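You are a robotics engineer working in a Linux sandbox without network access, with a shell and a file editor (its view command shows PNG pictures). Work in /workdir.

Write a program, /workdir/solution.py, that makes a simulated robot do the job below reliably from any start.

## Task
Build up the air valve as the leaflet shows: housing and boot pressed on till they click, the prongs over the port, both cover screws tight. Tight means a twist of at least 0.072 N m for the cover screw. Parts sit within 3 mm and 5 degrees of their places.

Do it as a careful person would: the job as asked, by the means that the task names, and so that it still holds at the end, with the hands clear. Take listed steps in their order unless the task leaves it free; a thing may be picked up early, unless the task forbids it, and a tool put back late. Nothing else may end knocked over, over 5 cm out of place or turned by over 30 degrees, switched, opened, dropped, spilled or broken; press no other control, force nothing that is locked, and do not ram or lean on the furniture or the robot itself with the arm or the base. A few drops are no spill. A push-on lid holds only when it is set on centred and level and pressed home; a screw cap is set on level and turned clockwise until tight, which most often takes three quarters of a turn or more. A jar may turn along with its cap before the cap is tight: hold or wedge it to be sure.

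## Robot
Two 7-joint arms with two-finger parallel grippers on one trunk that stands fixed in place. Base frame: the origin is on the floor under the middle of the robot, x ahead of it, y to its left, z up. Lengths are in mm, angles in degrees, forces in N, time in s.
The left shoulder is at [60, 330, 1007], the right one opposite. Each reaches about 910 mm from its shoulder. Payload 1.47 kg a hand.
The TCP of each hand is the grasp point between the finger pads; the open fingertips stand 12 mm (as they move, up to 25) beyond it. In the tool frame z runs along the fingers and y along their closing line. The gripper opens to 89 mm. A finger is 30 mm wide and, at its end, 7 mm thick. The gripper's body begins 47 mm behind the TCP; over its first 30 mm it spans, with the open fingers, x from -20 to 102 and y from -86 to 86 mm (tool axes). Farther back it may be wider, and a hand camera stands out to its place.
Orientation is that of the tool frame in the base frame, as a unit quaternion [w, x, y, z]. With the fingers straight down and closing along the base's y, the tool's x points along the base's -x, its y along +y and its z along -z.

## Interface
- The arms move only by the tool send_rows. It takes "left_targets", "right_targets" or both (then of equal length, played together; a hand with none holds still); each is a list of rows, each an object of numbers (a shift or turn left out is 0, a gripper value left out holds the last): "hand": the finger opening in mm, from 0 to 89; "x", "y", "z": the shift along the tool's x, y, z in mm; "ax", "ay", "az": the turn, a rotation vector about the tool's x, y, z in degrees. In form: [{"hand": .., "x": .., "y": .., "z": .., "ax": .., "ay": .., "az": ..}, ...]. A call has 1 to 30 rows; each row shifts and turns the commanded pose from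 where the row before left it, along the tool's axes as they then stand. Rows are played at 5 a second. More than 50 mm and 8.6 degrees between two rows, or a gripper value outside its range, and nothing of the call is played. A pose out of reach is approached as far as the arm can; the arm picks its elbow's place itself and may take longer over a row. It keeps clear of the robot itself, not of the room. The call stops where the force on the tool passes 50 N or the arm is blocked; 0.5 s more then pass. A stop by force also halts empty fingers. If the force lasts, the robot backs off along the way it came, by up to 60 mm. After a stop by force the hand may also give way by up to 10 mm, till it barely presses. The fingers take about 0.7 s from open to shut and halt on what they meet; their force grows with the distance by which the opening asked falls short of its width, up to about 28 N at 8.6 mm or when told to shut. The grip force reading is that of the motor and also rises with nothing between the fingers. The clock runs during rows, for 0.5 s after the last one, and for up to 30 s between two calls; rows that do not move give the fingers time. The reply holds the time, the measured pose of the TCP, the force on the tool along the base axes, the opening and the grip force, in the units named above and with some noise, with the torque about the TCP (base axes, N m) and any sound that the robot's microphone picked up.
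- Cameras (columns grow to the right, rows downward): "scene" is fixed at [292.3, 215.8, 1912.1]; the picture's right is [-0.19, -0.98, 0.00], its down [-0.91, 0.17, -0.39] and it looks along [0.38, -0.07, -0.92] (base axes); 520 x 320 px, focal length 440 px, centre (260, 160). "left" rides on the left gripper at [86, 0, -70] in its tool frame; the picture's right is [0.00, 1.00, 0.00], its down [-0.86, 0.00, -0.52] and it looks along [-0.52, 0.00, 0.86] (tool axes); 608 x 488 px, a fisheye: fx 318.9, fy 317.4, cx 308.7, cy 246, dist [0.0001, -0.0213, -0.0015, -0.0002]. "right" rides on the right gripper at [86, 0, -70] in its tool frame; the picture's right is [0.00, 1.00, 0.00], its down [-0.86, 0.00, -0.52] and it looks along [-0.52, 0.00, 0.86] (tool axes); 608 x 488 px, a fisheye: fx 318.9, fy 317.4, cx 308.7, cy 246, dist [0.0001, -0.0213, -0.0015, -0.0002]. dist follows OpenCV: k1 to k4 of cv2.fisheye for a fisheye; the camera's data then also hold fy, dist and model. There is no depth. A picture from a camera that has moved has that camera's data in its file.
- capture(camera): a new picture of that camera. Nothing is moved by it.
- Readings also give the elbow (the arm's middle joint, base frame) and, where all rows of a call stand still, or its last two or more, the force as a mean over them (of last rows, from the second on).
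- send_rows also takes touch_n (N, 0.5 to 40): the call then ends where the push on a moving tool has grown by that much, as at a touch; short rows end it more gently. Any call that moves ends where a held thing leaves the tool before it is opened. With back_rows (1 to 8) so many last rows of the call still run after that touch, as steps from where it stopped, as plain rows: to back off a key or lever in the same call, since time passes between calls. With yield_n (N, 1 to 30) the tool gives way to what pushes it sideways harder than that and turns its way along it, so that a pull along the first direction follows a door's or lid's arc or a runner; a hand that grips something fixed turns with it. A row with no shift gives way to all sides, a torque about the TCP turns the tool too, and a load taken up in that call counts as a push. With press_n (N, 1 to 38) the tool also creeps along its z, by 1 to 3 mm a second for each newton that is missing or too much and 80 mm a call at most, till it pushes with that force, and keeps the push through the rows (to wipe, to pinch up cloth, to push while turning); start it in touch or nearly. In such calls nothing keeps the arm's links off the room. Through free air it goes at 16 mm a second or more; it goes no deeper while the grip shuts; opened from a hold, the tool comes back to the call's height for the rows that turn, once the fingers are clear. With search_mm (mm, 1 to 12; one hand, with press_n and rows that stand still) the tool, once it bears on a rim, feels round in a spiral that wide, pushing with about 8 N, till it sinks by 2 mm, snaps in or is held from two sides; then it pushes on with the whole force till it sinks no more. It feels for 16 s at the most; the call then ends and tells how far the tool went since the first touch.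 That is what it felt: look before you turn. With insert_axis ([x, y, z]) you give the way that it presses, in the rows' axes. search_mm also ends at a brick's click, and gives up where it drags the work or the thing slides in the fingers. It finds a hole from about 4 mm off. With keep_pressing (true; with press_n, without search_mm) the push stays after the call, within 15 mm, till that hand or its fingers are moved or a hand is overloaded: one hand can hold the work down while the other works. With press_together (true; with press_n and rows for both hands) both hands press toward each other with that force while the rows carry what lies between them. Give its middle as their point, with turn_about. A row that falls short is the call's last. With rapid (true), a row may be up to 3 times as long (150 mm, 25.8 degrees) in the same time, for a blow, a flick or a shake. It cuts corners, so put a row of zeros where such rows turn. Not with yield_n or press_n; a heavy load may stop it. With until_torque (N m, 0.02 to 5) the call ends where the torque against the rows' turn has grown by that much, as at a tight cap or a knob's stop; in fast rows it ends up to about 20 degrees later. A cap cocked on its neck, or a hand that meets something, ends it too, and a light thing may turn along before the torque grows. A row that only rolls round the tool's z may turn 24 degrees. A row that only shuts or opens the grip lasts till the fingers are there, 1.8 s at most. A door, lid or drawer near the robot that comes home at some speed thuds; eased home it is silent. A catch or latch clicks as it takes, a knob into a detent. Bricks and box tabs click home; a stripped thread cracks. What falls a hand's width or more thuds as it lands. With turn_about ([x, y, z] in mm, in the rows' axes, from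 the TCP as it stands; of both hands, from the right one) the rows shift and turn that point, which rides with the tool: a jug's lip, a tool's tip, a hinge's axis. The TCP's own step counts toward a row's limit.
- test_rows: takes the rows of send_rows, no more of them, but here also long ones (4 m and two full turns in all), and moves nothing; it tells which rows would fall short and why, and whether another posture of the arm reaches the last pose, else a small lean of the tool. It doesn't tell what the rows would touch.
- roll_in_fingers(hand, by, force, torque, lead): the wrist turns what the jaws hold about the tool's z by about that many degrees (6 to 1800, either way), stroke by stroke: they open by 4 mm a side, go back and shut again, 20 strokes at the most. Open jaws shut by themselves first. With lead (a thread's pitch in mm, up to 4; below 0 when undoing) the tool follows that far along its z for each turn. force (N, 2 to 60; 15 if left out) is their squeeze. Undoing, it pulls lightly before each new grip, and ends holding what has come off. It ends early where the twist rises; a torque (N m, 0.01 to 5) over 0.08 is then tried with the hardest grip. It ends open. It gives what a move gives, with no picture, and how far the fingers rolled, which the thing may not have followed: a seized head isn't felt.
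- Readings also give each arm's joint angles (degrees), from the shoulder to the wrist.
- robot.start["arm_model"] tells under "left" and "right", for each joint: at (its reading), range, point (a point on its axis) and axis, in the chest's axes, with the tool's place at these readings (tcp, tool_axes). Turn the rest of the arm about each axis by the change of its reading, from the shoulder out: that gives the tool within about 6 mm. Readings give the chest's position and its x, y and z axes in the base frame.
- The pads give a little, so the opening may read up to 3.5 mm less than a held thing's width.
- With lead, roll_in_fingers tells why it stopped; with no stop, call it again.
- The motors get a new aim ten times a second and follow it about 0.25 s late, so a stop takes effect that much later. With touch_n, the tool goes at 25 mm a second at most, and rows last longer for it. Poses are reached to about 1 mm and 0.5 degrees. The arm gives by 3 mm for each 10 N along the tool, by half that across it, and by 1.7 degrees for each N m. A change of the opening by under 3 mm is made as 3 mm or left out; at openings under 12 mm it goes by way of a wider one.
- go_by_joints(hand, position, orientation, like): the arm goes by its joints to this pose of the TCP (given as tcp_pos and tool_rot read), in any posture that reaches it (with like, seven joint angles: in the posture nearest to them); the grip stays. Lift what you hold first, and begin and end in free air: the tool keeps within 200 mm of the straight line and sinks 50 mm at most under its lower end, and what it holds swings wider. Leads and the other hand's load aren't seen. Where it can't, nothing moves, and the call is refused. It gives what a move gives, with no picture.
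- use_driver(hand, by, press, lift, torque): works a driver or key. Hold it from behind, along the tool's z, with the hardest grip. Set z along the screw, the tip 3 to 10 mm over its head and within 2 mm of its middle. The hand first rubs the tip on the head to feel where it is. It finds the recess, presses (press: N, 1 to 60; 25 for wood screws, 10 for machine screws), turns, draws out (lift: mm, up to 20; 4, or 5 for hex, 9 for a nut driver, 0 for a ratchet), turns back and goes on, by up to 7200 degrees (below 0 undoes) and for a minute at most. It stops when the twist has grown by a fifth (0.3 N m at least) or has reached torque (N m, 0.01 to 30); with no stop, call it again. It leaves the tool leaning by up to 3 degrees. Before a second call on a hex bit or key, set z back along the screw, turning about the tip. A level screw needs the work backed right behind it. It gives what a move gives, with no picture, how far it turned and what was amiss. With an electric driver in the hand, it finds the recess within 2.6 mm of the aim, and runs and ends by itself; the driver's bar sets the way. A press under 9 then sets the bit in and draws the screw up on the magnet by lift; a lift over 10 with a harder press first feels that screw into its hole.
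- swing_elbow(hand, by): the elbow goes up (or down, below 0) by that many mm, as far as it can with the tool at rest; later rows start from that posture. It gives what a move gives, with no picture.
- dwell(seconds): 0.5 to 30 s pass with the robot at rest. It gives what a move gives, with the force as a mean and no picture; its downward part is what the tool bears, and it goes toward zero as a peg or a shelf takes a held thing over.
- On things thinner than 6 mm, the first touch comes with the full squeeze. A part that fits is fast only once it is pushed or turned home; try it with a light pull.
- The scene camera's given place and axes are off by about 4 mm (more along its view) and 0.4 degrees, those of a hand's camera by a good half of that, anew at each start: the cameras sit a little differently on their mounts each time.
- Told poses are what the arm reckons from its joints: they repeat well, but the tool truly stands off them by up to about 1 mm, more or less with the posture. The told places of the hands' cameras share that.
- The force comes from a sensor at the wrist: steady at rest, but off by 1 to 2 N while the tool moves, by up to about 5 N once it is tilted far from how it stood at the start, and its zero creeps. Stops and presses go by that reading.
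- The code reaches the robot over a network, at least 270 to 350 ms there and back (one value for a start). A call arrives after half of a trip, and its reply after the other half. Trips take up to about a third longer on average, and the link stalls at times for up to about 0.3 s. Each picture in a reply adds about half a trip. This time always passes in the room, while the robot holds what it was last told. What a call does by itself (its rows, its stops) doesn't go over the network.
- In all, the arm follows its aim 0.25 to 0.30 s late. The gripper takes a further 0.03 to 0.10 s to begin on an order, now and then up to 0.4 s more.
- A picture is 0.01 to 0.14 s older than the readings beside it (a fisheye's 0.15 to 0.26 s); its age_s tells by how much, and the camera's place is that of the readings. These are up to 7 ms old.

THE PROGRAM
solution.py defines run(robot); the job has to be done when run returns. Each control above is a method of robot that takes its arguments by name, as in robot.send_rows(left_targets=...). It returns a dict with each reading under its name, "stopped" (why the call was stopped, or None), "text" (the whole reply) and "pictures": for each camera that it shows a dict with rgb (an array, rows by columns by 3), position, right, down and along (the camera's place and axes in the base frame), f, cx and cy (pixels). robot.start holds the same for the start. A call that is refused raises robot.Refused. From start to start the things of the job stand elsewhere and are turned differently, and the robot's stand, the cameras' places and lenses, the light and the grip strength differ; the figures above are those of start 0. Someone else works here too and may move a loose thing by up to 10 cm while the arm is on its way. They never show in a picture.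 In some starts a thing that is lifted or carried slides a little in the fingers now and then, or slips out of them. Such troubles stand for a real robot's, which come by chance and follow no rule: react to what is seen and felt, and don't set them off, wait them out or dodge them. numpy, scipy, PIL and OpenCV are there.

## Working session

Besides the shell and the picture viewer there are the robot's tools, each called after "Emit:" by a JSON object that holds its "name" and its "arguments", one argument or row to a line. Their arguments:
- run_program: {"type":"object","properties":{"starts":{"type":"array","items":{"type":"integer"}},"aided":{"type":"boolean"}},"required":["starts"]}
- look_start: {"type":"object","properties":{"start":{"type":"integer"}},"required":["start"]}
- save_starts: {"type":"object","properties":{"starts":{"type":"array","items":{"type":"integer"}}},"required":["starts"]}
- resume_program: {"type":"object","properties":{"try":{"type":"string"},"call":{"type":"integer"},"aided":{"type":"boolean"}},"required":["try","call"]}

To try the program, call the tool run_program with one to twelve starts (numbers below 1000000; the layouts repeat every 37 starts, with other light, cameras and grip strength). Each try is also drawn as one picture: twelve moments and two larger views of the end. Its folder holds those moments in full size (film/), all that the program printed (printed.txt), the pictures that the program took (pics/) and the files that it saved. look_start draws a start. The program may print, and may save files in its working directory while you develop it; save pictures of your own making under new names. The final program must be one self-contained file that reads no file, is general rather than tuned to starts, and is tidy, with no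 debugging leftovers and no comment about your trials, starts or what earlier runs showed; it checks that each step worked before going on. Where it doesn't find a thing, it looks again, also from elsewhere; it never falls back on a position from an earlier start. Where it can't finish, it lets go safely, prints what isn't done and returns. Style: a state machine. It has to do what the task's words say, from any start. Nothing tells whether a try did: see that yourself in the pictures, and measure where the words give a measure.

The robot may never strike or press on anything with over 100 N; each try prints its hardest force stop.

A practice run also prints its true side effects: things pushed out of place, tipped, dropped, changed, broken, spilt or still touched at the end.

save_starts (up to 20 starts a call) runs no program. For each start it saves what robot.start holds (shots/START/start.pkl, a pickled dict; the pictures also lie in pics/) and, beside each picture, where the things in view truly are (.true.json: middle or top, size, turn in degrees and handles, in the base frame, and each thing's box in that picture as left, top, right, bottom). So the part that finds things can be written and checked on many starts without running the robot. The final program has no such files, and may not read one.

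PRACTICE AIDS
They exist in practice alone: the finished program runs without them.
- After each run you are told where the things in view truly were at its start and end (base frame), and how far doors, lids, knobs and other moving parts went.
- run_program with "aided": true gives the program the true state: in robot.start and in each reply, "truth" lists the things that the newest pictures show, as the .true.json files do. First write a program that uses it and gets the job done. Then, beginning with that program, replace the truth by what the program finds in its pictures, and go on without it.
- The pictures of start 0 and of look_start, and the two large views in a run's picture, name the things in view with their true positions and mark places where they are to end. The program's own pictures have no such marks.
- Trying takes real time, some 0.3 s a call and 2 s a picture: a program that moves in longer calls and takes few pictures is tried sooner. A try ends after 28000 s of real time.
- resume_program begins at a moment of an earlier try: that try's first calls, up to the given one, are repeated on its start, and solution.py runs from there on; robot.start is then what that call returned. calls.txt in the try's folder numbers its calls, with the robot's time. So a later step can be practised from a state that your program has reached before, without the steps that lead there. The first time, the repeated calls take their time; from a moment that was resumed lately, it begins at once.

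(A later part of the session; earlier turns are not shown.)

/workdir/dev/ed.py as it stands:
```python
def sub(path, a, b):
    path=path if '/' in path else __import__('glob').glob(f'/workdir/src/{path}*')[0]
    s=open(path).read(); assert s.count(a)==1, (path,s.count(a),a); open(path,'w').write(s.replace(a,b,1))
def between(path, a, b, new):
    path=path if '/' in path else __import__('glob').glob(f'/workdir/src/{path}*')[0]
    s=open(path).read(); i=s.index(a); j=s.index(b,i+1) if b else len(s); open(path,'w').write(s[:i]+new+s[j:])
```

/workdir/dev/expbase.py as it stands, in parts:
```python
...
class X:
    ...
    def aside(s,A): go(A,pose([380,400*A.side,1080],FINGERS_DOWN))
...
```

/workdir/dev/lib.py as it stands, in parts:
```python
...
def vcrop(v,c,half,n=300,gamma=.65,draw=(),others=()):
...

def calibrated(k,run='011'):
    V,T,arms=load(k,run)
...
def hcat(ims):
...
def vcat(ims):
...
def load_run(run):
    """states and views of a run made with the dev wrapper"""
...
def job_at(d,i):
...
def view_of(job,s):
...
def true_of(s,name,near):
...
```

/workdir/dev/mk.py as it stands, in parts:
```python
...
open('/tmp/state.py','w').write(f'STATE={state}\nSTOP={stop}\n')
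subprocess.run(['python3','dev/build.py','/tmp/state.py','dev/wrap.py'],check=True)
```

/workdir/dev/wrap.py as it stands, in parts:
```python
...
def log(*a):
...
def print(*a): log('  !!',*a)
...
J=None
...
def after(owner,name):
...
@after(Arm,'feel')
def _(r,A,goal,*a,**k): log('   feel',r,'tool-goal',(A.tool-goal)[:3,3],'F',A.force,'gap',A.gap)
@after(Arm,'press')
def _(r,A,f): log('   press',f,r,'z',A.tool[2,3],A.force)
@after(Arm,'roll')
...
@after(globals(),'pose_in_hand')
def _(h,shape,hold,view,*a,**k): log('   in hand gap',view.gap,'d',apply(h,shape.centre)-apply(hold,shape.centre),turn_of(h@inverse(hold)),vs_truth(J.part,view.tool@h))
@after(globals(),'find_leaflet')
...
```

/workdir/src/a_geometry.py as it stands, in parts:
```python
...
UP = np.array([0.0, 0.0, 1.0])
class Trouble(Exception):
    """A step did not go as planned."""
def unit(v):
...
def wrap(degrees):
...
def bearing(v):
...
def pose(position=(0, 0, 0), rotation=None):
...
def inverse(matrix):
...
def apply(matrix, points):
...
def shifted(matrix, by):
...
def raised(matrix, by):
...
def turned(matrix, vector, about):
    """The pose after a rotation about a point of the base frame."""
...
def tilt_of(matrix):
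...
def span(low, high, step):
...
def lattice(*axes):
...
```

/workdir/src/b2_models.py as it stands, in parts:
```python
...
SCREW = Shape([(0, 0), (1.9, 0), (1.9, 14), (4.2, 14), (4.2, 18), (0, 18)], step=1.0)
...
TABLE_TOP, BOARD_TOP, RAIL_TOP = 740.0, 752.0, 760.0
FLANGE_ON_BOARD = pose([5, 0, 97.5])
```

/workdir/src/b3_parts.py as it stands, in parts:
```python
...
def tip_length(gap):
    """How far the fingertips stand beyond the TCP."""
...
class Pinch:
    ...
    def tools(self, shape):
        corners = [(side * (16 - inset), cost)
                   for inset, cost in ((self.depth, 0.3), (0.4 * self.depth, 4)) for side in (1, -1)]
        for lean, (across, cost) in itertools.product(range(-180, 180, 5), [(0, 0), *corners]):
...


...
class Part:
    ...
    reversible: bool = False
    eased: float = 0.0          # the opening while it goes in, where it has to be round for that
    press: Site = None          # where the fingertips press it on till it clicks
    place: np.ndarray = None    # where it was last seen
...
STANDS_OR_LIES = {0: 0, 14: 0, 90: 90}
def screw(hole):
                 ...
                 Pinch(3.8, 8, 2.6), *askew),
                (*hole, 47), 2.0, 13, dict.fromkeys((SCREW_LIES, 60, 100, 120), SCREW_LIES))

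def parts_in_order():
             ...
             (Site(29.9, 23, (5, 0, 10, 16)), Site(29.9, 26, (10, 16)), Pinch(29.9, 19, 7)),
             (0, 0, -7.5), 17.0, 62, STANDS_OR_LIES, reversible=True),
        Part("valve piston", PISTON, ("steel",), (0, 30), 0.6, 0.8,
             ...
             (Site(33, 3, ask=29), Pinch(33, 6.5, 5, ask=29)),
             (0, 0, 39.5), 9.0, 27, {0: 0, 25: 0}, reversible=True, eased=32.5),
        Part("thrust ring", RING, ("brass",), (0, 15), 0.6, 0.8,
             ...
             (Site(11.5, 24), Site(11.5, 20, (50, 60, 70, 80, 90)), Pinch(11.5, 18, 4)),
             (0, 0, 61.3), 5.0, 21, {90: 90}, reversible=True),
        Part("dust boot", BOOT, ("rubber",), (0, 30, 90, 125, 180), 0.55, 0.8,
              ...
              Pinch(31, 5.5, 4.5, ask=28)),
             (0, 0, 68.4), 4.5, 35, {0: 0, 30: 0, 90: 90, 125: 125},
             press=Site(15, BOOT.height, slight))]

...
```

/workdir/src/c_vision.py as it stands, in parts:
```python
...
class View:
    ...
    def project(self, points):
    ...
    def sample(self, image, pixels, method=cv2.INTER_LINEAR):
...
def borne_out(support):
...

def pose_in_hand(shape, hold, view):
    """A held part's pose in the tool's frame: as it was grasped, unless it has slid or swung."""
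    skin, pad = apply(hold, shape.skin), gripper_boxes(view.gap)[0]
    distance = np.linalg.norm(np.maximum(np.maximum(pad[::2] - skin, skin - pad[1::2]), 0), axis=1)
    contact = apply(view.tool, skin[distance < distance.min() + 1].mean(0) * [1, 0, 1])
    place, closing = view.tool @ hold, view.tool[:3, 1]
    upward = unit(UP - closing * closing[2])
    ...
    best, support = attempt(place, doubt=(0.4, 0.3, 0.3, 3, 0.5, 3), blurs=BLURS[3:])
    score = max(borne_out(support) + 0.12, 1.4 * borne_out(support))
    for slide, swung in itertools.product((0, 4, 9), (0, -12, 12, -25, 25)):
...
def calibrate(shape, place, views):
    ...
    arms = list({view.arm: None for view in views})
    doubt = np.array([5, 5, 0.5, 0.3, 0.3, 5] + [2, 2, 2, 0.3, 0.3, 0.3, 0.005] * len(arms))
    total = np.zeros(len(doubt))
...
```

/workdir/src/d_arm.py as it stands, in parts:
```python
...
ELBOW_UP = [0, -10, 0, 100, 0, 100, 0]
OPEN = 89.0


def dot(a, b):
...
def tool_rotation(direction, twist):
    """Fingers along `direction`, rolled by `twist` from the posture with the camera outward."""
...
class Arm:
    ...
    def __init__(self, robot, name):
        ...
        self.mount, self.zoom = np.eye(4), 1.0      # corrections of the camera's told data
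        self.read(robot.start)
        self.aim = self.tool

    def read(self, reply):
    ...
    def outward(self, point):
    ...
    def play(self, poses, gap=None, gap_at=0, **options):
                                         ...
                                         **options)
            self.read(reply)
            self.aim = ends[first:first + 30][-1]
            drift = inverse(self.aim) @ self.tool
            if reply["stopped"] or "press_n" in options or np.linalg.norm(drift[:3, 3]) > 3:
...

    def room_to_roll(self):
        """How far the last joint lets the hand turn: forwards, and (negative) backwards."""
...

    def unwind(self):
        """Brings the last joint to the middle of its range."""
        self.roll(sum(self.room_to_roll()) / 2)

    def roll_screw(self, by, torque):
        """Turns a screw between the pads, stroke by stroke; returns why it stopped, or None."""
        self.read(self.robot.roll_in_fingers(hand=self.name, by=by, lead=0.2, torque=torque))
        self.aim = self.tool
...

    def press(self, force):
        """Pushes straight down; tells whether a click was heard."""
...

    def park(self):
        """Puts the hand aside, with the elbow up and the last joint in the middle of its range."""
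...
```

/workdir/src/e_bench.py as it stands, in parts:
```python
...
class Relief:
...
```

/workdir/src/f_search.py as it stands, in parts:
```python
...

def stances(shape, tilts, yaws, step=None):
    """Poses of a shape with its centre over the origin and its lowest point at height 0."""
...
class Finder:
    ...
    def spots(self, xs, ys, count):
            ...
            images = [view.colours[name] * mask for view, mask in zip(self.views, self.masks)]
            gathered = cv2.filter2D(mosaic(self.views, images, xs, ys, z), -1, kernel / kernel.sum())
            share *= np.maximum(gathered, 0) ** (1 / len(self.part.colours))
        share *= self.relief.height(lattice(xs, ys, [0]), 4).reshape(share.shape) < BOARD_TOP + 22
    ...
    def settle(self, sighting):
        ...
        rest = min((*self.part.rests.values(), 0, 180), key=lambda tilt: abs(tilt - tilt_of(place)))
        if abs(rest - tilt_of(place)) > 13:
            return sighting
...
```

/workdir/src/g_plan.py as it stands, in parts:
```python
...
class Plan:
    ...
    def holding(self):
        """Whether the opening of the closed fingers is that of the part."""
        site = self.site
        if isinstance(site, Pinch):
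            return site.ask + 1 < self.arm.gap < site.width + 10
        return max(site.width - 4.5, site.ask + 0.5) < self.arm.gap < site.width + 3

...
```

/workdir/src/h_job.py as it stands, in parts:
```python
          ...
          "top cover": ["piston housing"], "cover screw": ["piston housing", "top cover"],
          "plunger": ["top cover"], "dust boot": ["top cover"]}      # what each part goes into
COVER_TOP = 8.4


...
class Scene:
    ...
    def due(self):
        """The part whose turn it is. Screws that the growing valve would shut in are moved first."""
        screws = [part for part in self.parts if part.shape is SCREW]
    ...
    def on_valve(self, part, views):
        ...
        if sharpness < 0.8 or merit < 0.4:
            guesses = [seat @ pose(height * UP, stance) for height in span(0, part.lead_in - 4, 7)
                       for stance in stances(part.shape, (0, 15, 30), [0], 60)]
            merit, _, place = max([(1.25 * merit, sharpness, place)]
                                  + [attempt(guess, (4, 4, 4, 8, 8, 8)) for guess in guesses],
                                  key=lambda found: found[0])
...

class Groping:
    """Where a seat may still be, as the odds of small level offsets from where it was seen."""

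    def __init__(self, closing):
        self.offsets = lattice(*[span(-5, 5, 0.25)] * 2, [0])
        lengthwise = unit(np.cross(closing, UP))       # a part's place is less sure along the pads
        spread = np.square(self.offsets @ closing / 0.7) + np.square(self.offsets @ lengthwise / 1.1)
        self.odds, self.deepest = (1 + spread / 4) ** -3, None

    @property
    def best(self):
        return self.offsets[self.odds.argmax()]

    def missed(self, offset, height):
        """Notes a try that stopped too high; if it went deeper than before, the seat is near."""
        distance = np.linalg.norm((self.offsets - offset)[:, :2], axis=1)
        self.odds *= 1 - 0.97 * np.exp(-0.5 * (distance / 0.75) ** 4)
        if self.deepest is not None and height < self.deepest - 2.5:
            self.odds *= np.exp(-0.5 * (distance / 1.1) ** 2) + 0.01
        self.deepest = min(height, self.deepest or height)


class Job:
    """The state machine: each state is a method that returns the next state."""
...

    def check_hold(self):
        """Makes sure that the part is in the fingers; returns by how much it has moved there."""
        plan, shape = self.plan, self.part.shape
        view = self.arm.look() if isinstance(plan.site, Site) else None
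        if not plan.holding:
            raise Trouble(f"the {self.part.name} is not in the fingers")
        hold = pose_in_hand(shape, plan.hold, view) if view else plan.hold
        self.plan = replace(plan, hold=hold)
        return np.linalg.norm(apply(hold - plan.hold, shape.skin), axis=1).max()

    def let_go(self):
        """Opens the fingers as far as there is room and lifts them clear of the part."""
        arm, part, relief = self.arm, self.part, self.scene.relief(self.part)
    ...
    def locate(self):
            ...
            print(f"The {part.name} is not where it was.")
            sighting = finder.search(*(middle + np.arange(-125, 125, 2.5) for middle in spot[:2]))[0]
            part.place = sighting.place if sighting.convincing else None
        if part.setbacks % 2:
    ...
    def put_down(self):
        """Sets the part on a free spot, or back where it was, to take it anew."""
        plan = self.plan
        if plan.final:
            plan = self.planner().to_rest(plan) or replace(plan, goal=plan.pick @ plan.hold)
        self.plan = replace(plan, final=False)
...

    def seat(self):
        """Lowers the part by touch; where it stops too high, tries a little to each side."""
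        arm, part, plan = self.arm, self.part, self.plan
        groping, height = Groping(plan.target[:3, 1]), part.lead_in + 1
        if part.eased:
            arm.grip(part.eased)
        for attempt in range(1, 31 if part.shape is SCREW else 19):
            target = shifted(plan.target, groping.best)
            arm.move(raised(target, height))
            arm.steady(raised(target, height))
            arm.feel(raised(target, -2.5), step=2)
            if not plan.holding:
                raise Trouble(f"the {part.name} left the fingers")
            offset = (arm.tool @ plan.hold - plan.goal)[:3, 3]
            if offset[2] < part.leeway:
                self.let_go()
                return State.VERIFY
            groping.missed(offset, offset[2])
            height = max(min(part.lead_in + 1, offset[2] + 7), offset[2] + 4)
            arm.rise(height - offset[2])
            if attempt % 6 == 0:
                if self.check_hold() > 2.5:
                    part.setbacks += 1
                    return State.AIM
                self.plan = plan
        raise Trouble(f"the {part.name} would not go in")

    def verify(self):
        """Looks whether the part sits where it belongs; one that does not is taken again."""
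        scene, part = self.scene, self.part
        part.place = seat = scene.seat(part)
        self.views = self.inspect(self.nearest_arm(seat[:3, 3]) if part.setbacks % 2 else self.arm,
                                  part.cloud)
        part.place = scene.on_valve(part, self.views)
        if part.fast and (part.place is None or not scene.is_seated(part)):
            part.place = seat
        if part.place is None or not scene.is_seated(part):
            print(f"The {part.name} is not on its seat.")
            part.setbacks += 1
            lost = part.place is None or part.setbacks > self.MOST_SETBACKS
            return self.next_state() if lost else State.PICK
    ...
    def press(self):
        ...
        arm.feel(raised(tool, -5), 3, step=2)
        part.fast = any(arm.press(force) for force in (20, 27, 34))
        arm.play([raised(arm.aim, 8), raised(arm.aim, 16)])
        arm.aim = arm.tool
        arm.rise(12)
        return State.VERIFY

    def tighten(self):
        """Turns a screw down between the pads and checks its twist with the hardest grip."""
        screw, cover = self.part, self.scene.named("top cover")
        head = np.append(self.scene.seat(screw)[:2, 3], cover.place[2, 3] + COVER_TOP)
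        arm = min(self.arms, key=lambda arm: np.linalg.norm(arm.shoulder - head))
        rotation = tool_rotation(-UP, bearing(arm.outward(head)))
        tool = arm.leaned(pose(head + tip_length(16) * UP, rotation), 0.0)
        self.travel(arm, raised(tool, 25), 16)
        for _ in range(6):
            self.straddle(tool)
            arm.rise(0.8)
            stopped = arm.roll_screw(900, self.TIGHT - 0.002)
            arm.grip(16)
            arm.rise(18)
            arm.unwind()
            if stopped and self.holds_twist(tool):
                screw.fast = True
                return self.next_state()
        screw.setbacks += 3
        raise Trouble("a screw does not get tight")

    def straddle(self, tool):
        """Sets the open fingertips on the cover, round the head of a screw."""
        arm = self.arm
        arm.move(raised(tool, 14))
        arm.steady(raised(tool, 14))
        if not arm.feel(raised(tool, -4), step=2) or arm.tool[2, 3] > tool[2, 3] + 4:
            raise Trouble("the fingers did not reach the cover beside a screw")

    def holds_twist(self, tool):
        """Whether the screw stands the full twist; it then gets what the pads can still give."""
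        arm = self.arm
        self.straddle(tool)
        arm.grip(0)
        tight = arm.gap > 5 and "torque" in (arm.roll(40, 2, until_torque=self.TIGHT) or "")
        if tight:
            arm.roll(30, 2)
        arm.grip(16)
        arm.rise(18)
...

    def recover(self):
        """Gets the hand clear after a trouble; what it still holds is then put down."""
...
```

View /workdir/v/hand2.png

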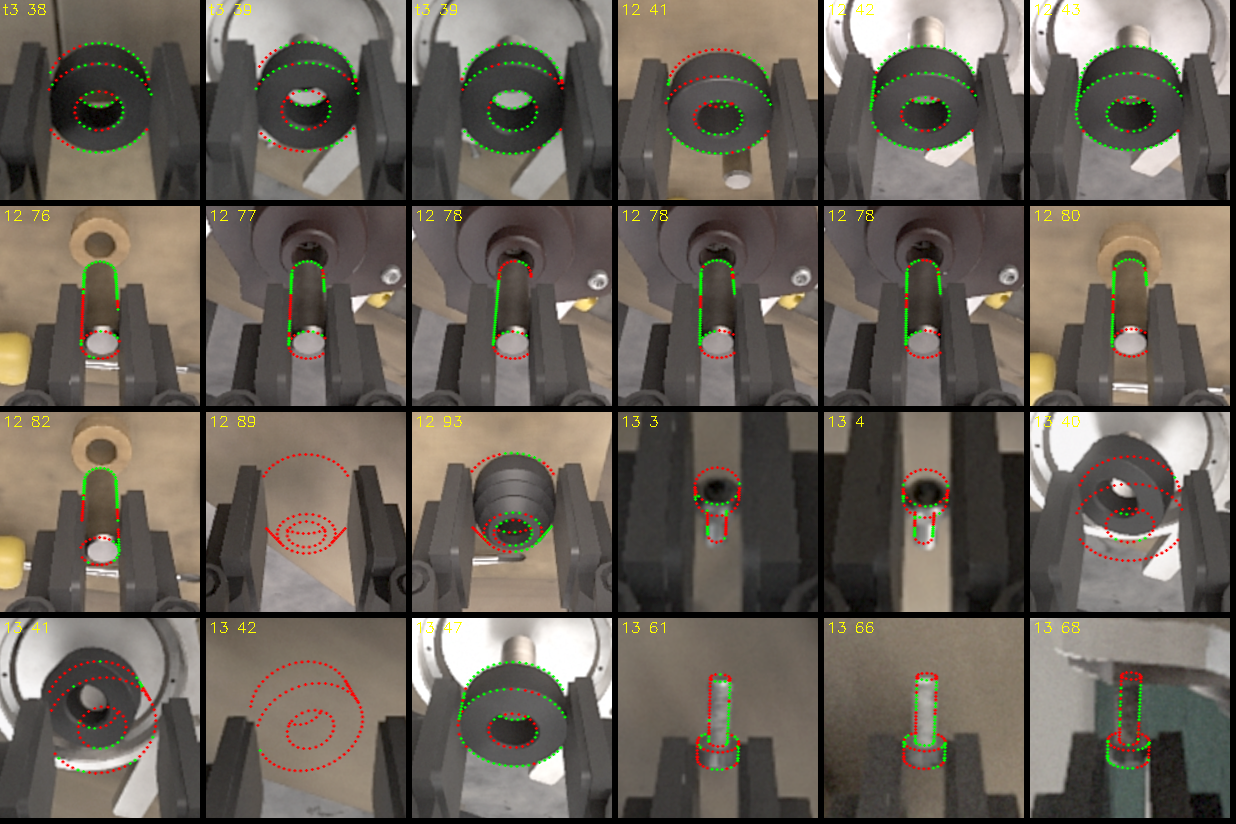

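```bash
cd /workdir; cat > /tmp/e2.py <<'EOF'
import sys; sys.path.insert(0,'dev')
from ed import *
# --- models / vision
sub('b2_',"FLANGE_ON_BOARD = pose([5, 0, 97.5])","FLANGE_ON_BOARD = pose([5, 0, 98])\nCOVER_TOP = 54.9        # of its plate, in the flange's frame")
sub('c_',"doubt = np.array([5, 5, 0.5, 0.3, 0.3, 5]","doubt = np.array([5, 5, 0.12, 0.3, 0.3, 5]")
between('c_','''def pose_in_hand''','''    skin, pad''','''def pose_in_hand(shape, hold, view):
    """A held part's pose in the tool's frame, and how well it shows there.

    It is taken to sit as it was grasped, unless it shows much better slid or swung.
    """
''')
between('c_','''    score = max(borne_out(support) + 0.12''','''def calibrate''','''    score = borne_out(support)
    needed = max(score + 0.16, 1.55 * score)
    for slide, swung in itertools.product((0, 4, 9), (0, -12, 12, -25, 25)):
        guess = shifted(turned(place, swung * closing, contact), -slide * upward)
        found, support = attempt(guess, doubt=(0.15, 0.3, 3, 3, 5, 3))
        if borne_out(support) > max(score, needed):
            best, score = found, borne_out(support)
    return inverse(view.tool) @ best, score


''')
sub('f_',"if abs(rest - tilt_of(place)) > 13:","if abs(rest - tilt_of(place)) > 20:")
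sub('f_','''def stances(shape''','''def resting_guesses(part, views, relief, middle, count=12):
    """Poses of the part, at rest somewhere near the middle, that cover most of its colour."""
    skin = part.shape.skin[::1 + len(part.shape.skin) // 90]
    spots = middle + lattice(*[span(-60, 60, 5)] * 2, [0])
    yaws = [0] if part.shape.round else range(0, 360, 30)
    places = np.array([shifted(stance, spot) for spot in spots
                       for stance in stances(part.shape, part.tilts[:1 + 9 * part.shape.round],
                                             yaws, 45)])
    places[:, 2, 3] -= relief.clearance(places, skin, 0)
    points = (skin @ places[:, :3, :3].swapaxes(1, 2) + places[:, None, :3, 3]).astype(np.float32)
    share = sum(view.sample(view.colours[name] * view.open, view.project(points)).mean(1)
                for view in views for name in part.colours)
    centres, guesses = points.mean(1), []
    for _ in range(count):
        guesses.append(places[share.argmax()])
        share[(np.linalg.norm(centres - centres[share.argmax()], axis=1) < 8)
              & (abs(places[:, :3, 2] @ guesses[-1][:3, 2]) > 0.95)] = -1
    return guesses


def stances(shape''')
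# --- parts
sub('b3_',"    eased: float = 0.0          # the opening while it goes in, where it has to be round for that\n",
 "    snug: bool = False          # it may need a firm push and some feeling round to go in\n")
sub('b3_',"reversible=True, eased=32.5)","reversible=True, snug=True)")
sub('b3_',"17.0, 62, STANDS_OR_LIES, reversible=True)","17.0, 62, STANDS_OR_LIES, reversible=True, snug=True)")
sub('b3_',"5.0, 21, {90: 90}, reversible=True)","5.0, 21, {90: 90}, reversible=True, snug=True)")
sub('b3_',"{0: 0, 30: 0, 90: 90, 125: 125},\n","{0: 0, 30: 0, 90: 90, 125: 125}, snug=True,\n")
sub('b3_',"(*hole, 47), 2.0, 13,","(*hole, 46.4), 2.1, 14,")
sub('b3_',"""        corners = [(side * (16 - inset), cost)
                   for inset, cost in ((self.depth, 0.3), (0.4 * self.depth, 4)) for side in (1, -1)]""",
"""        corners = [(side * (16 - inset), cost) for side in (1, -1)
                   for inset, cost in ((self.depth, 0.3), (0.4 * self.depth, 4))]""")
# --- arm
sub('d_',"        self.read(robot.start)\n","        self.dropped = False                        # since the fingers were last told to move\n        self.read(robot.start)\n")
sub('d_',"""            self.read(reply)
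            self.aim = ends""","""            self.read(reply)
            self.dropped = (self.dropped and gap is None) or "left the tool" in reply["text"]
            self.aim = ends""")
between('d_',"    def room_to_roll","    def roll_screw",'''    def unwind(self):
        """Brings the last joint to the middle of its range."""
        self.roll(sum(self.reply[f"{self.name} joints allow a turn about the tool's z of"]) / 2)

''')
sub('d_',"lead=0.2","lead=0.1")
between('d_',"    def press(self, force)","    def park",'''    def push(self, force, lift=0.0, **options):
        """Pushes straight down, then backs off to `lift` above the place reached.

        Tells whether a click was heard.
        """
        self.play([self.aim] * 8, press_n=force, insert_axis=(-self.aim[2, :3]).tolist(), **options)
        clicked = any(sound in self.reply["text"] for sound in ("snap", "click"))
        height, give = self.tool[2, 3] + lift, GIVE * force
        for _ in range(4):
            self.play([raised(self.aim, height - self.tool[2, 3] + give)])
            if self.tool[2, 3] > height - 0.2:
                break
            give = 0.0
        self.aim = self.tool
        return clicked

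''')
sub('d_',"OPEN = 89.0\n","OPEN = 89.0\nGIVE = 0.3          # mm for each newton along the tool\n")
sub('g_',"""        site = self.site
        if isinstance(site, Pinch):
            return site.ask + 1 < self.arm.gap < site.width + 10
        return max(site.width - 4.5, site.ask + 0.5) < self.arm.gap < site.width + 3""",
"""        site = self.site
        least, most = (site.ask + 1, site.width + 10) if isinstance(site, Pinch) else (
            site.ask - 1 if site.ask else site.width - 4.5, site.width + 3)
        return least < self.arm.gap < most and not self.arm.dropped""")
sub('g_',"Whether the opening of the closed fingers is that of the part.","Whether the closed fingers still have the part between them.")
# --- job
sub('h_',"      # what each part goes into\nCOVER_TOP = 8.4\n","      # what each part goes into\n")
sub('h_','''"""The part whose turn it is. Screws that the growing valve would shut in are moved first."""''','''"""The part whose turn it is. Screws that the valve would shut in are moved first."""''')
sub('h_',"""                       for stance in stances(part.shape, (0, 15, 30), [0], 60)]
""","""                       for stance in stances(part.shape, (0, 15, 30), [0], 60)]
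            guesses += resting_guesses(part, views, Relief(self.board, self.fixed()), seat[:3, 3])
""")
between('h_',"class Groping","class Job",'''class Groping:
    """Where a seat may still be, as the odds of small level offsets from where it was seen."""

    def __init__(self, closing):
        self.offsets = lattice(*[span(-5, 5, 0.25)] * 2, [0])
        along = unit(np.cross(closing, UP))     # a part's place is less sure along the pads
        spread = np.square(self.offsets @ closing / 0.7) + np.square(self.offsets @ along / 1.1)
        self.odds, self.highest = (1 + spread / 4) ** -3, -np.inf

    @property
    def best(self):
        return self.offsets[self.odds.argmax()]

    def missed(self, offset):
        """Notes a try that stopped too high; if it went deeper than others, the seat is near."""
        distance = np.linalg.norm((self.offsets - offset)[:, :2], axis=1)
        self.odds *= 1 - 0.97 * np.exp(-0.5 * (distance / 0.75) ** 4)
        if offset[2] < self.highest - 2.8:
            self.odds *= np.exp(-0.5 * (distance / 1.2) ** 2) + 0.02
        self.highest = max(self.highest, offset[2])


''')
between('h_',"    def check_hold","    def let_go",'''    def check_hold(self):
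        """Makes sure that the part is in the fingers; returns by how much it has moved there."""
        plan, shape, hold = self.plan, self.part.shape, self.plan.hold
        if isinstance(plan.site, Site):
            hold, shown = pose_in_hand(shape, hold, self.arm.look())
            self.arm.dropped |= plan.site.ask > 0 and shown < 0.05
        if not plan.holding:
            raise Trouble(f"the {self.part.name} is not in the fingers")
        self.plan = replace(plan, hold=hold)
        return np.linalg.norm(apply(hold - plan.hold, shape.skin), axis=1).max()

''')
between('h_',"    def seat(self):\n        \"\"\"Lowers","    def verify",'''    def seat(self):
        """Lowers the part by touch; where it stops too high, tries a little to each side."""
        arm, part = self.arm, self.part
        groping, height = Groping(self.plan.target[:3, 1]), part.lead_in + 1
        if part.shape is SCREW:     # the cover beside the hole tells where the screw's tip is
            rim = COVER_TOP - part.seat[2]
            offset = self.lower(5.5 * unit(self.plan.goal[:3, 3] - self.scene.valve[:3, 3]) - UP,
                                height)
            self.plan = replace(self.plan, goal=raised(self.plan.goal, offset[2] - rim))
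            groping.missed([*offset[:2], rim])
            arm.rise(4)
        plan, rounds, pecks = self.plan, *((4, 1) if part.snug else (4, 6))
        for _ in range(rounds):
            for _ in range(pecks):
                offset = self.lower(groping.best, height)
                if offset[2] < part.leeway:
                    self.let_go()
                    return State.VERIFY
                groping.missed(offset)
                height = max(min(part.lead_in + 1, offset[2] + 7), offset[2] + 4)
                arm.rise(height - offset[2])
            if self.check_hold() > 2.5:
                part.setbacks += 1
                return State.AIM
            self.plan = plan
        raise Trouble(f"the {part.name} would not go in")

    def lower(self, aside, height):
        """Comes down beside the goal; returns the part's offset from the goal where it stops."""
        arm, part, plan = self.arm, self.part, self.plan

        def offset():
            return (arm.tool @ plan.hold - plan.goal)[:3, 3]

        target = shifted(plan.target, aside * [1, 1, 0])
        arm.move(raised(target, height))
        arm.steady(raised(target, height))
        arm.feel(raised(target, -2.5), step=2)
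        if part.snug and offset()[2] > part.leeway and plan.holding:
            arm.push(8, search_mm=3)
        elif 0 < offset()[2] - part.leeway < 1.5:
            arm.feel(raised(target, -2.5), 3.5, step=1)
        if not plan.holding:
            raise Trouble(f"the {part.name} left the fingers")
        return offset()

''')
sub('h_',"""5.5 * unit(self.plan.goal[:3, 3] - self.scene.valve[:3, 3]) - UP,
                                height)""","""5.5 * unit([*part.seat[:2], 0]), height)""")
sub('h_',"target = shifted(plan.target, aside * [1, 1, 0])","target = shifted(plan.target, aside)")
sub('h_',"""        plan, rounds, pecks = self.plan, *((4, 1) if part.snug else (4, 6))
        for _ in range(rounds):
            for _ in range(pecks):""","""        plan = self.plan
        for _ in range(4):
            for _ in range(1 if part.snug else 6):""")
sub('h_',"""        part.fast = any(arm.press(force) for force in (20, 27, 34))
        arm.play([raised(arm.aim, 8), raised(arm.aim, 16)])
        arm.aim = arm.tool
        arm.rise(12)
""","""        part.fast = any(arm.push(force, 1) for force in (20, 27, 34))
        arm.rise(22)
""")
between('h_',"    def tighten","    def recover",'''    def tighten(self):
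        """Turns a screw down between the pads and checks its twist with the hardest grip.

        The fingertips hover just over the cover, so that they keep hold of the low head.
        """
        screw = self.part
        head = np.append(self.scene.seat(screw)[:2, 3], self.scene.valve[2, 3] + COVER_TOP)
        arm = min(self.arms, key=lambda arm: np.linalg.norm(arm.shoulder - head))
        rotation = tool_rotation(-UP, bearing(arm.outward(head)))
        tool = arm.leaned(pose(head + tip_length(16) * UP, rotation), 0.0)
        screw.fitted = False        # after a trouble it is looked at anew
        self.travel(arm, raised(tool, 25), 16)
        arm.move(raised(tool, 14))
        arm.steady(raised(tool, 14))
        arm.feel(raised(tool, -3), step=2)
        for hover, by in [(1.2, 1440)] + [(0.5, 900)] * 5:
            arm.push(4, hover)
            stopped = arm.roll_screw(by, self.TIGHT - 0.002)
            arm.grip(14)
            arm.unwind()
            if stopped and self.holds_twist():
                arm.rise(22)
                screw.fitted = screw.fast = True
                return self.next_state()
        screw.setbacks += 3
        raise Trouble("a screw does not get tight")

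    def holds_twist(self):
        """Whether the screw stands the full twist; it then gets what the pads can still give."""
        arm = self.arm
        arm.push(4, 0.2)
        tight = arm.grip(0) > 5 and "torque" in (arm.roll(40, 2, until_torque=self.TIGHT) or "")
        if tight:
            arm.roll(30, 2)
        arm.grip(14)
        return tight

''')
sub('h_',"""            sighting = finder.search(*(middle + np.arange(-125, 125, 2.5) for middle in spot[:2]))[0]
""","""            sighting = finder.search(*(spot[:2, None] + np.arange(-125, 125, 2.5)))[0]
""")
sub('f_',"""            gathered = cv2.filter2D(mosaic(self.views, images, xs, ys, z), -1, kernel / kernel.sum())
""","""            gathered = cv2.filter2D(mosaic(self.views, images, xs, ys, z), -1, kernel) / kernel.sum()
""")
s=open('dev/wrap.py').read()
s=s.replace("""@after(Arm,'press')
def _(r,A,f): log('   press',f,r,'z',A.tool[2,3],A.force)""","""@after(Arm,'play')
def _(r,A,poses,gap=None,*a,**k):
    if 'press_n' in k: log('   pressed',k['press_n'],'d',(A.tool-poses[-1])[:3,3],'z',round(A.tool[2,3],2),'F',A.force,'gap',A.gap,'t',round(J.robot.t))
@after(Arm,'push')
def _(r,A,f,*a,**k): log('   eased z',round(A.tool[2,3],2),'F',A.force)
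@after(Job,'lower')
def _(r,job,aside,h): log('   lowered',aside[:2],'->',r)""")
s=s.replace("def _(h,shape,hold,view,*a,**k): log('   in hand gap',view.gap,'d'","def _(r,shape,hold,view,*a,**k): h=r[0];log('   in hand gap',view.gap,round(r[1],2),'gf',view.arm.reply[view.arm.name+'_grasp_force'],'d'")
s=s.replace("def _(r,A,goal,*a,**k): log('   feel',r,","def _(r,A,goal,*a,**k): log('   feel',int(r),")
open('dev/wrap.py','w').write(s)
EOF
python3 /tmp/e2.py; python3 dev/mk.py;  awk 'length>100{print FILENAME": "FNR": "length}' src/*.py; cat dev/t_verify.py; sed -n 1,200p dev/data.py | tail -25; cat dev/t_screw.py dev/par.sh
```

```text
src/f_search.py: 193: 101
exec(open('/workdir/dev/lib.py').read())
def hue(part,place,views,others):
    out=[]
    for v in views:
        P=apply(place,part.shape.skin[::3]);P=P[v.unhidden(P,[(part.shape,place),*others])]
        if len(P): out.append(v.sample(sum(v.colours[c] for c in part.colours).astype(np.float32),v.project(P)[None])[0])
    return np.concatenate(out).mean()
R={}
for run in sys.argv[1:]:
    d=load_run(run);prev=None
    for i,st in enumerate(d['states']):
        if st['state']!='verify': continue
        job=job_at(d,i);sc=job.scene;part=next(p for p in sc.parts if not p.fitted);seat=sc.seat(part)
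        V=[classify(view_of(job,s),sc.board) for s in d['shots'] if s['state']==i]
        o=''
        for W in (V,prev):
            if W:
                pl,su=fit(part.shape,seat,W,(2,2,2,3,3,3),sc.assembly())
                o+=f" | q{borne_out(su)/part.sharpness:.2f} h{hue(part,pl,W,sc.assembly()):.2f} d{np.linalg.norm((pl-seat)[:2,3]):.1f} z{(pl-seat)[2,3]:.1f} t{tilt_of(pl):.0f}"
        R.setdefault(part.name,[]).append(o);prev=V
for k,v in R.items(): print(k,*v,sep='\n   ')
exec(open('/workdir/dev/lib.py').read())
def run_of(k): return os.path.basename(sorted(glob.glob(f'runs/03[2345]_start{k}'))[0])
def surveyed(k,colours=True):
    d=load_run(run_of(k));job=job_at(d,1)
    sv=[s for s in d['shots'] if s['name']=='survey'][:8];V=[view_of(job,s) for s in sv]
    if colours: V=[classify(v,job.scene.board) for v in V]
    T={}
    for s in d['shots']:
        if s['state']<=1:
            for t in s['truth']: T[(t['name'],tuple(t['centre']))]=t
    return job,V,list(T.values())
def true_scene(k):
    """job whose things lie where they truly do"""
    D=pickle.load(open('dev/layouts.pkl','rb'))[k];job=Job(FR);job.scene=sc=Scene(D['valve']);sc.cloth=D['cloth'];sc.leaflet=apply(D['leaflet'],LEAFLET_STAND)
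    for t,p in zip(sc.things,D['places']): t.place=p
    return job
exec(open('/workdir/dev/t_plan2.py').read().split("if __name__")[0])
for k in map(int,sys.argv[1:]):
    if k not in (0,2,3,5,9,14,15,18,19,22,27,30,32,34,35): continue
    job=true_scene(k);sc=job.scene;B=sc.board[:3,3];res={}
    screws=[p for p in sc.parts if p.shape is SCREW]
    for stage in ('late',):
        if stage=='late':
            for p in sc.parts[:9]: p.place=sc.seat(p);p.fitted=True
        for p in screws:
            t0=time.time();P=Planner(p,sc.valve@pose(p.seat),sc.relief(p),job.arms);st={s:P.starts(p.place,s.skews) for s in p.sites}
            T=[t for t in (P.taking(g,st[g.site]) for g in P.grasps) if t]
            b=min(T,key=lambda t:t.cost) if T else None
            res.setdefault(p,[]).append(f"{stage} {len(T)}"+(f" {b.arm.name[0]} s{p.sites.index(b.site)} pt{angle(b.pick[:3,2],-UP):.0f} tw{twist_of(b.pick):.0f} o{b.opening:.0f} c{b.cost:.1f}" if b else '')+f' {time.time()-t0:.0f}s')
    for p in screws: print(k,f"B{B[0]:.0f},{B[1]:.0f} b{bearing(p.place[:3,2]):.0f} {(apply(p.place,[0,0,9])[:2]-B[:2]).round().astype(int)}",' | '.join(res[p]),flush=True)
#!/bin/bash
export OMP_NUM_THREADS=1; cd /workdir
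python3 $1 $(seq 0 2 36) > /tmp/s0.txt 2>&1 & python3 $1 $(seq 1 2 36) > /tmp/s1.txt 2>&1; wait; sort -n -s -k1,1 /tmp/s0.txt /tmp/s1.txt
```

```bash
cd /workdir; cat > /tmp/e3.py <<'EOF'
import sys; sys.path.insert(0,'dev')
from ed import *
sub('f_',"""            gathered = cv2.filter2D(mosaic(self.views, images, xs, ys, z), -1, kernel) / kernel.sum()
            share *= np.maximum(gathered, 0) ** (1 / len(self.part.colours))""","""            gathered = cv2.filter2D(mosaic(self.views, images, xs, ys, z), -1, kernel)
            share *= np.maximum(gathered / kernel.sum(), 0) ** (1 / len(self.part.colours))""")
sub('h_',"for height in span(0, part.lead_in - 4, 7)","for height in span(-4, part.lead_in - 4, 7)")
sub('h_',"""            self.plan = replace(self.plan, goal=raised(self.plan.goal, offset[2] - rim))
""","""            error = np.clip(offset[2] - rim, -3, 3)
            self.plan = replace(self.plan, goal=raised(self.plan.goal, error))
""")
EOF
python3 /tmp/e3.py; cat > dev/t_verify2.py <<'EOF'
exec(open('/workdir/dev/lib.py').read())
ims=[]
def test(run,i,missing=False):
    d=D.setdefault(run,None) or load_run(run);D[run]=d
    job=job_at(d,i);sc=job.scene;part=job.part;j=i
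    if missing: j=max(k for k in range(i) if d['states'][k]['state']=='verify')
    S=[s for s in d['shots'] if s['state']==j];V=[classify(view_of(job,s),sc.board) for s in S]
    t0=time.time();pl=sc.on_valve(part,V);t=true_of(S[-1],part.name,sc.valve[:3,3])
    print(run,i,part.name,'MISSING' if missing else '',None if pl is None else (apply(pl,part.shape.centre)-sc.valve[:3,3],round(tilt_of(pl))),t and not missing and (t['centre']-sc.valve[:3,3],t['tilt']),f'{time.time()-t0:.0f}s',flush=True)
    if not missing or pl is not None: ims.append(hcat([vcrop(v,sc.valve[:3,3]+50*UP,60,250,draw=[] if pl is None else [(part.shape,pl)],others=sc.assembly()) for v in V[:2]]))
D={}
if sys.argv[1]=='a':
    for i in (41,45,47): test('037_start3',i)
    test('037_start13',45)
else:
    for run in sys.argv[1:]:
        d=D[run]=load_run(run);seen=set()
        for i,st in enumerate(d['states']):
            if st['state']=='verify' and st['scene']['part'] not in seen:
                if seen: test(run,i,True)
                seen.add(st['scene']['part'])
if ims: cv2.imwrite(f'v/verify_{sys.argv[1]}.png',vcat([hcat(ims[i:i+2]) for i in range(0,len(ims),2)]))
EOF
export OMP_NUM_THREADS=1; python3 dev/t_verify2.py a & python3 dev/t_verify2.py 037_start35; wait
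```

```text
037_start3 41 rubber buffer  (array([22.59, 16.06, 53.56]), 38) (array([21.89, 15.9 , 56.63]), 141) 8s
037_start35 19 inlet poppet MISSING None False 14s
037_start3 45 rubber buffer  (array([22.9 , 16.02, 54.11]), 38) (array([21.89, 15.9 , 56.63]), 141) 11s
037_start35 24 fibre gasket MISSING None False 6s
037_start3 47 rubber buffer  (array([22.89, 15.85, 54.29]), 38) (array([21.89, 15.9 , 56.63]), 141) 15s
037_start35 29 piston housing MISSING None False 18s
037_start13 45 rubber buffer  (array([-1.38,  1.19, 62.3 ]), 20) (array([-0.91,  1.01, 62.61]), 22) 16s
037_start35 36 piston spring MISSING None False 16s
037_start35 41 valve piston MISSING None False 12s
037_start35 46 rubber buffer MISSING None False 8s
037_start35 51 thrust ring MISSING None False 5s
037_start35 56 top cover MISSING None False 14s
037_start35 61 cover screw MISSING (array([41.1 , 12.86, 57.19]), 9) False 7s
037_start35 66 cover screw MISSING (array([40.9 ,  3.95, 56.58]), 76) False 8s
037_start35 81 plunger MISSING (array([ 28.5 ,  52.86, -47.09]), 7) False 7s
037_start35 86 dust boot MISSING None False 13s
```

```bash
cd /workdir; ls; wc -l src/*; ls dev
```

```text
dev
pics
runs
shots
solution.py
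src
start0
stats.py
v
   108 src/a_geometry.py
   152 src/b1_shapes.py
    72 src/b2_models.py
   148 src/b3_parts.py
   220 src/c_vision.py
   227 src/d_arm.py
    58 src/e_bench.py
   322 src/f_search.py
   275 src/g_plan.py
   588 src/h_job.py
  2170 total
base0.py
build.py
checks.py
collect.py
data.py
dims.py
e1.py
ed.py
expbase.py
fits.pkl
layouts.pkl
lg.sh
lib.py
mk.py
mk.sh
par.sh
t_close.py
t_dbg.py
t_hand.py
t_hand2.py
t_pen.py
t_plan.py
t_plan2.py
t_screw.py
t_search.py
t_search2.py
t_survey.py
t_verify.py
t_verify2.py
truths.py
vt.py
wrap.py
```

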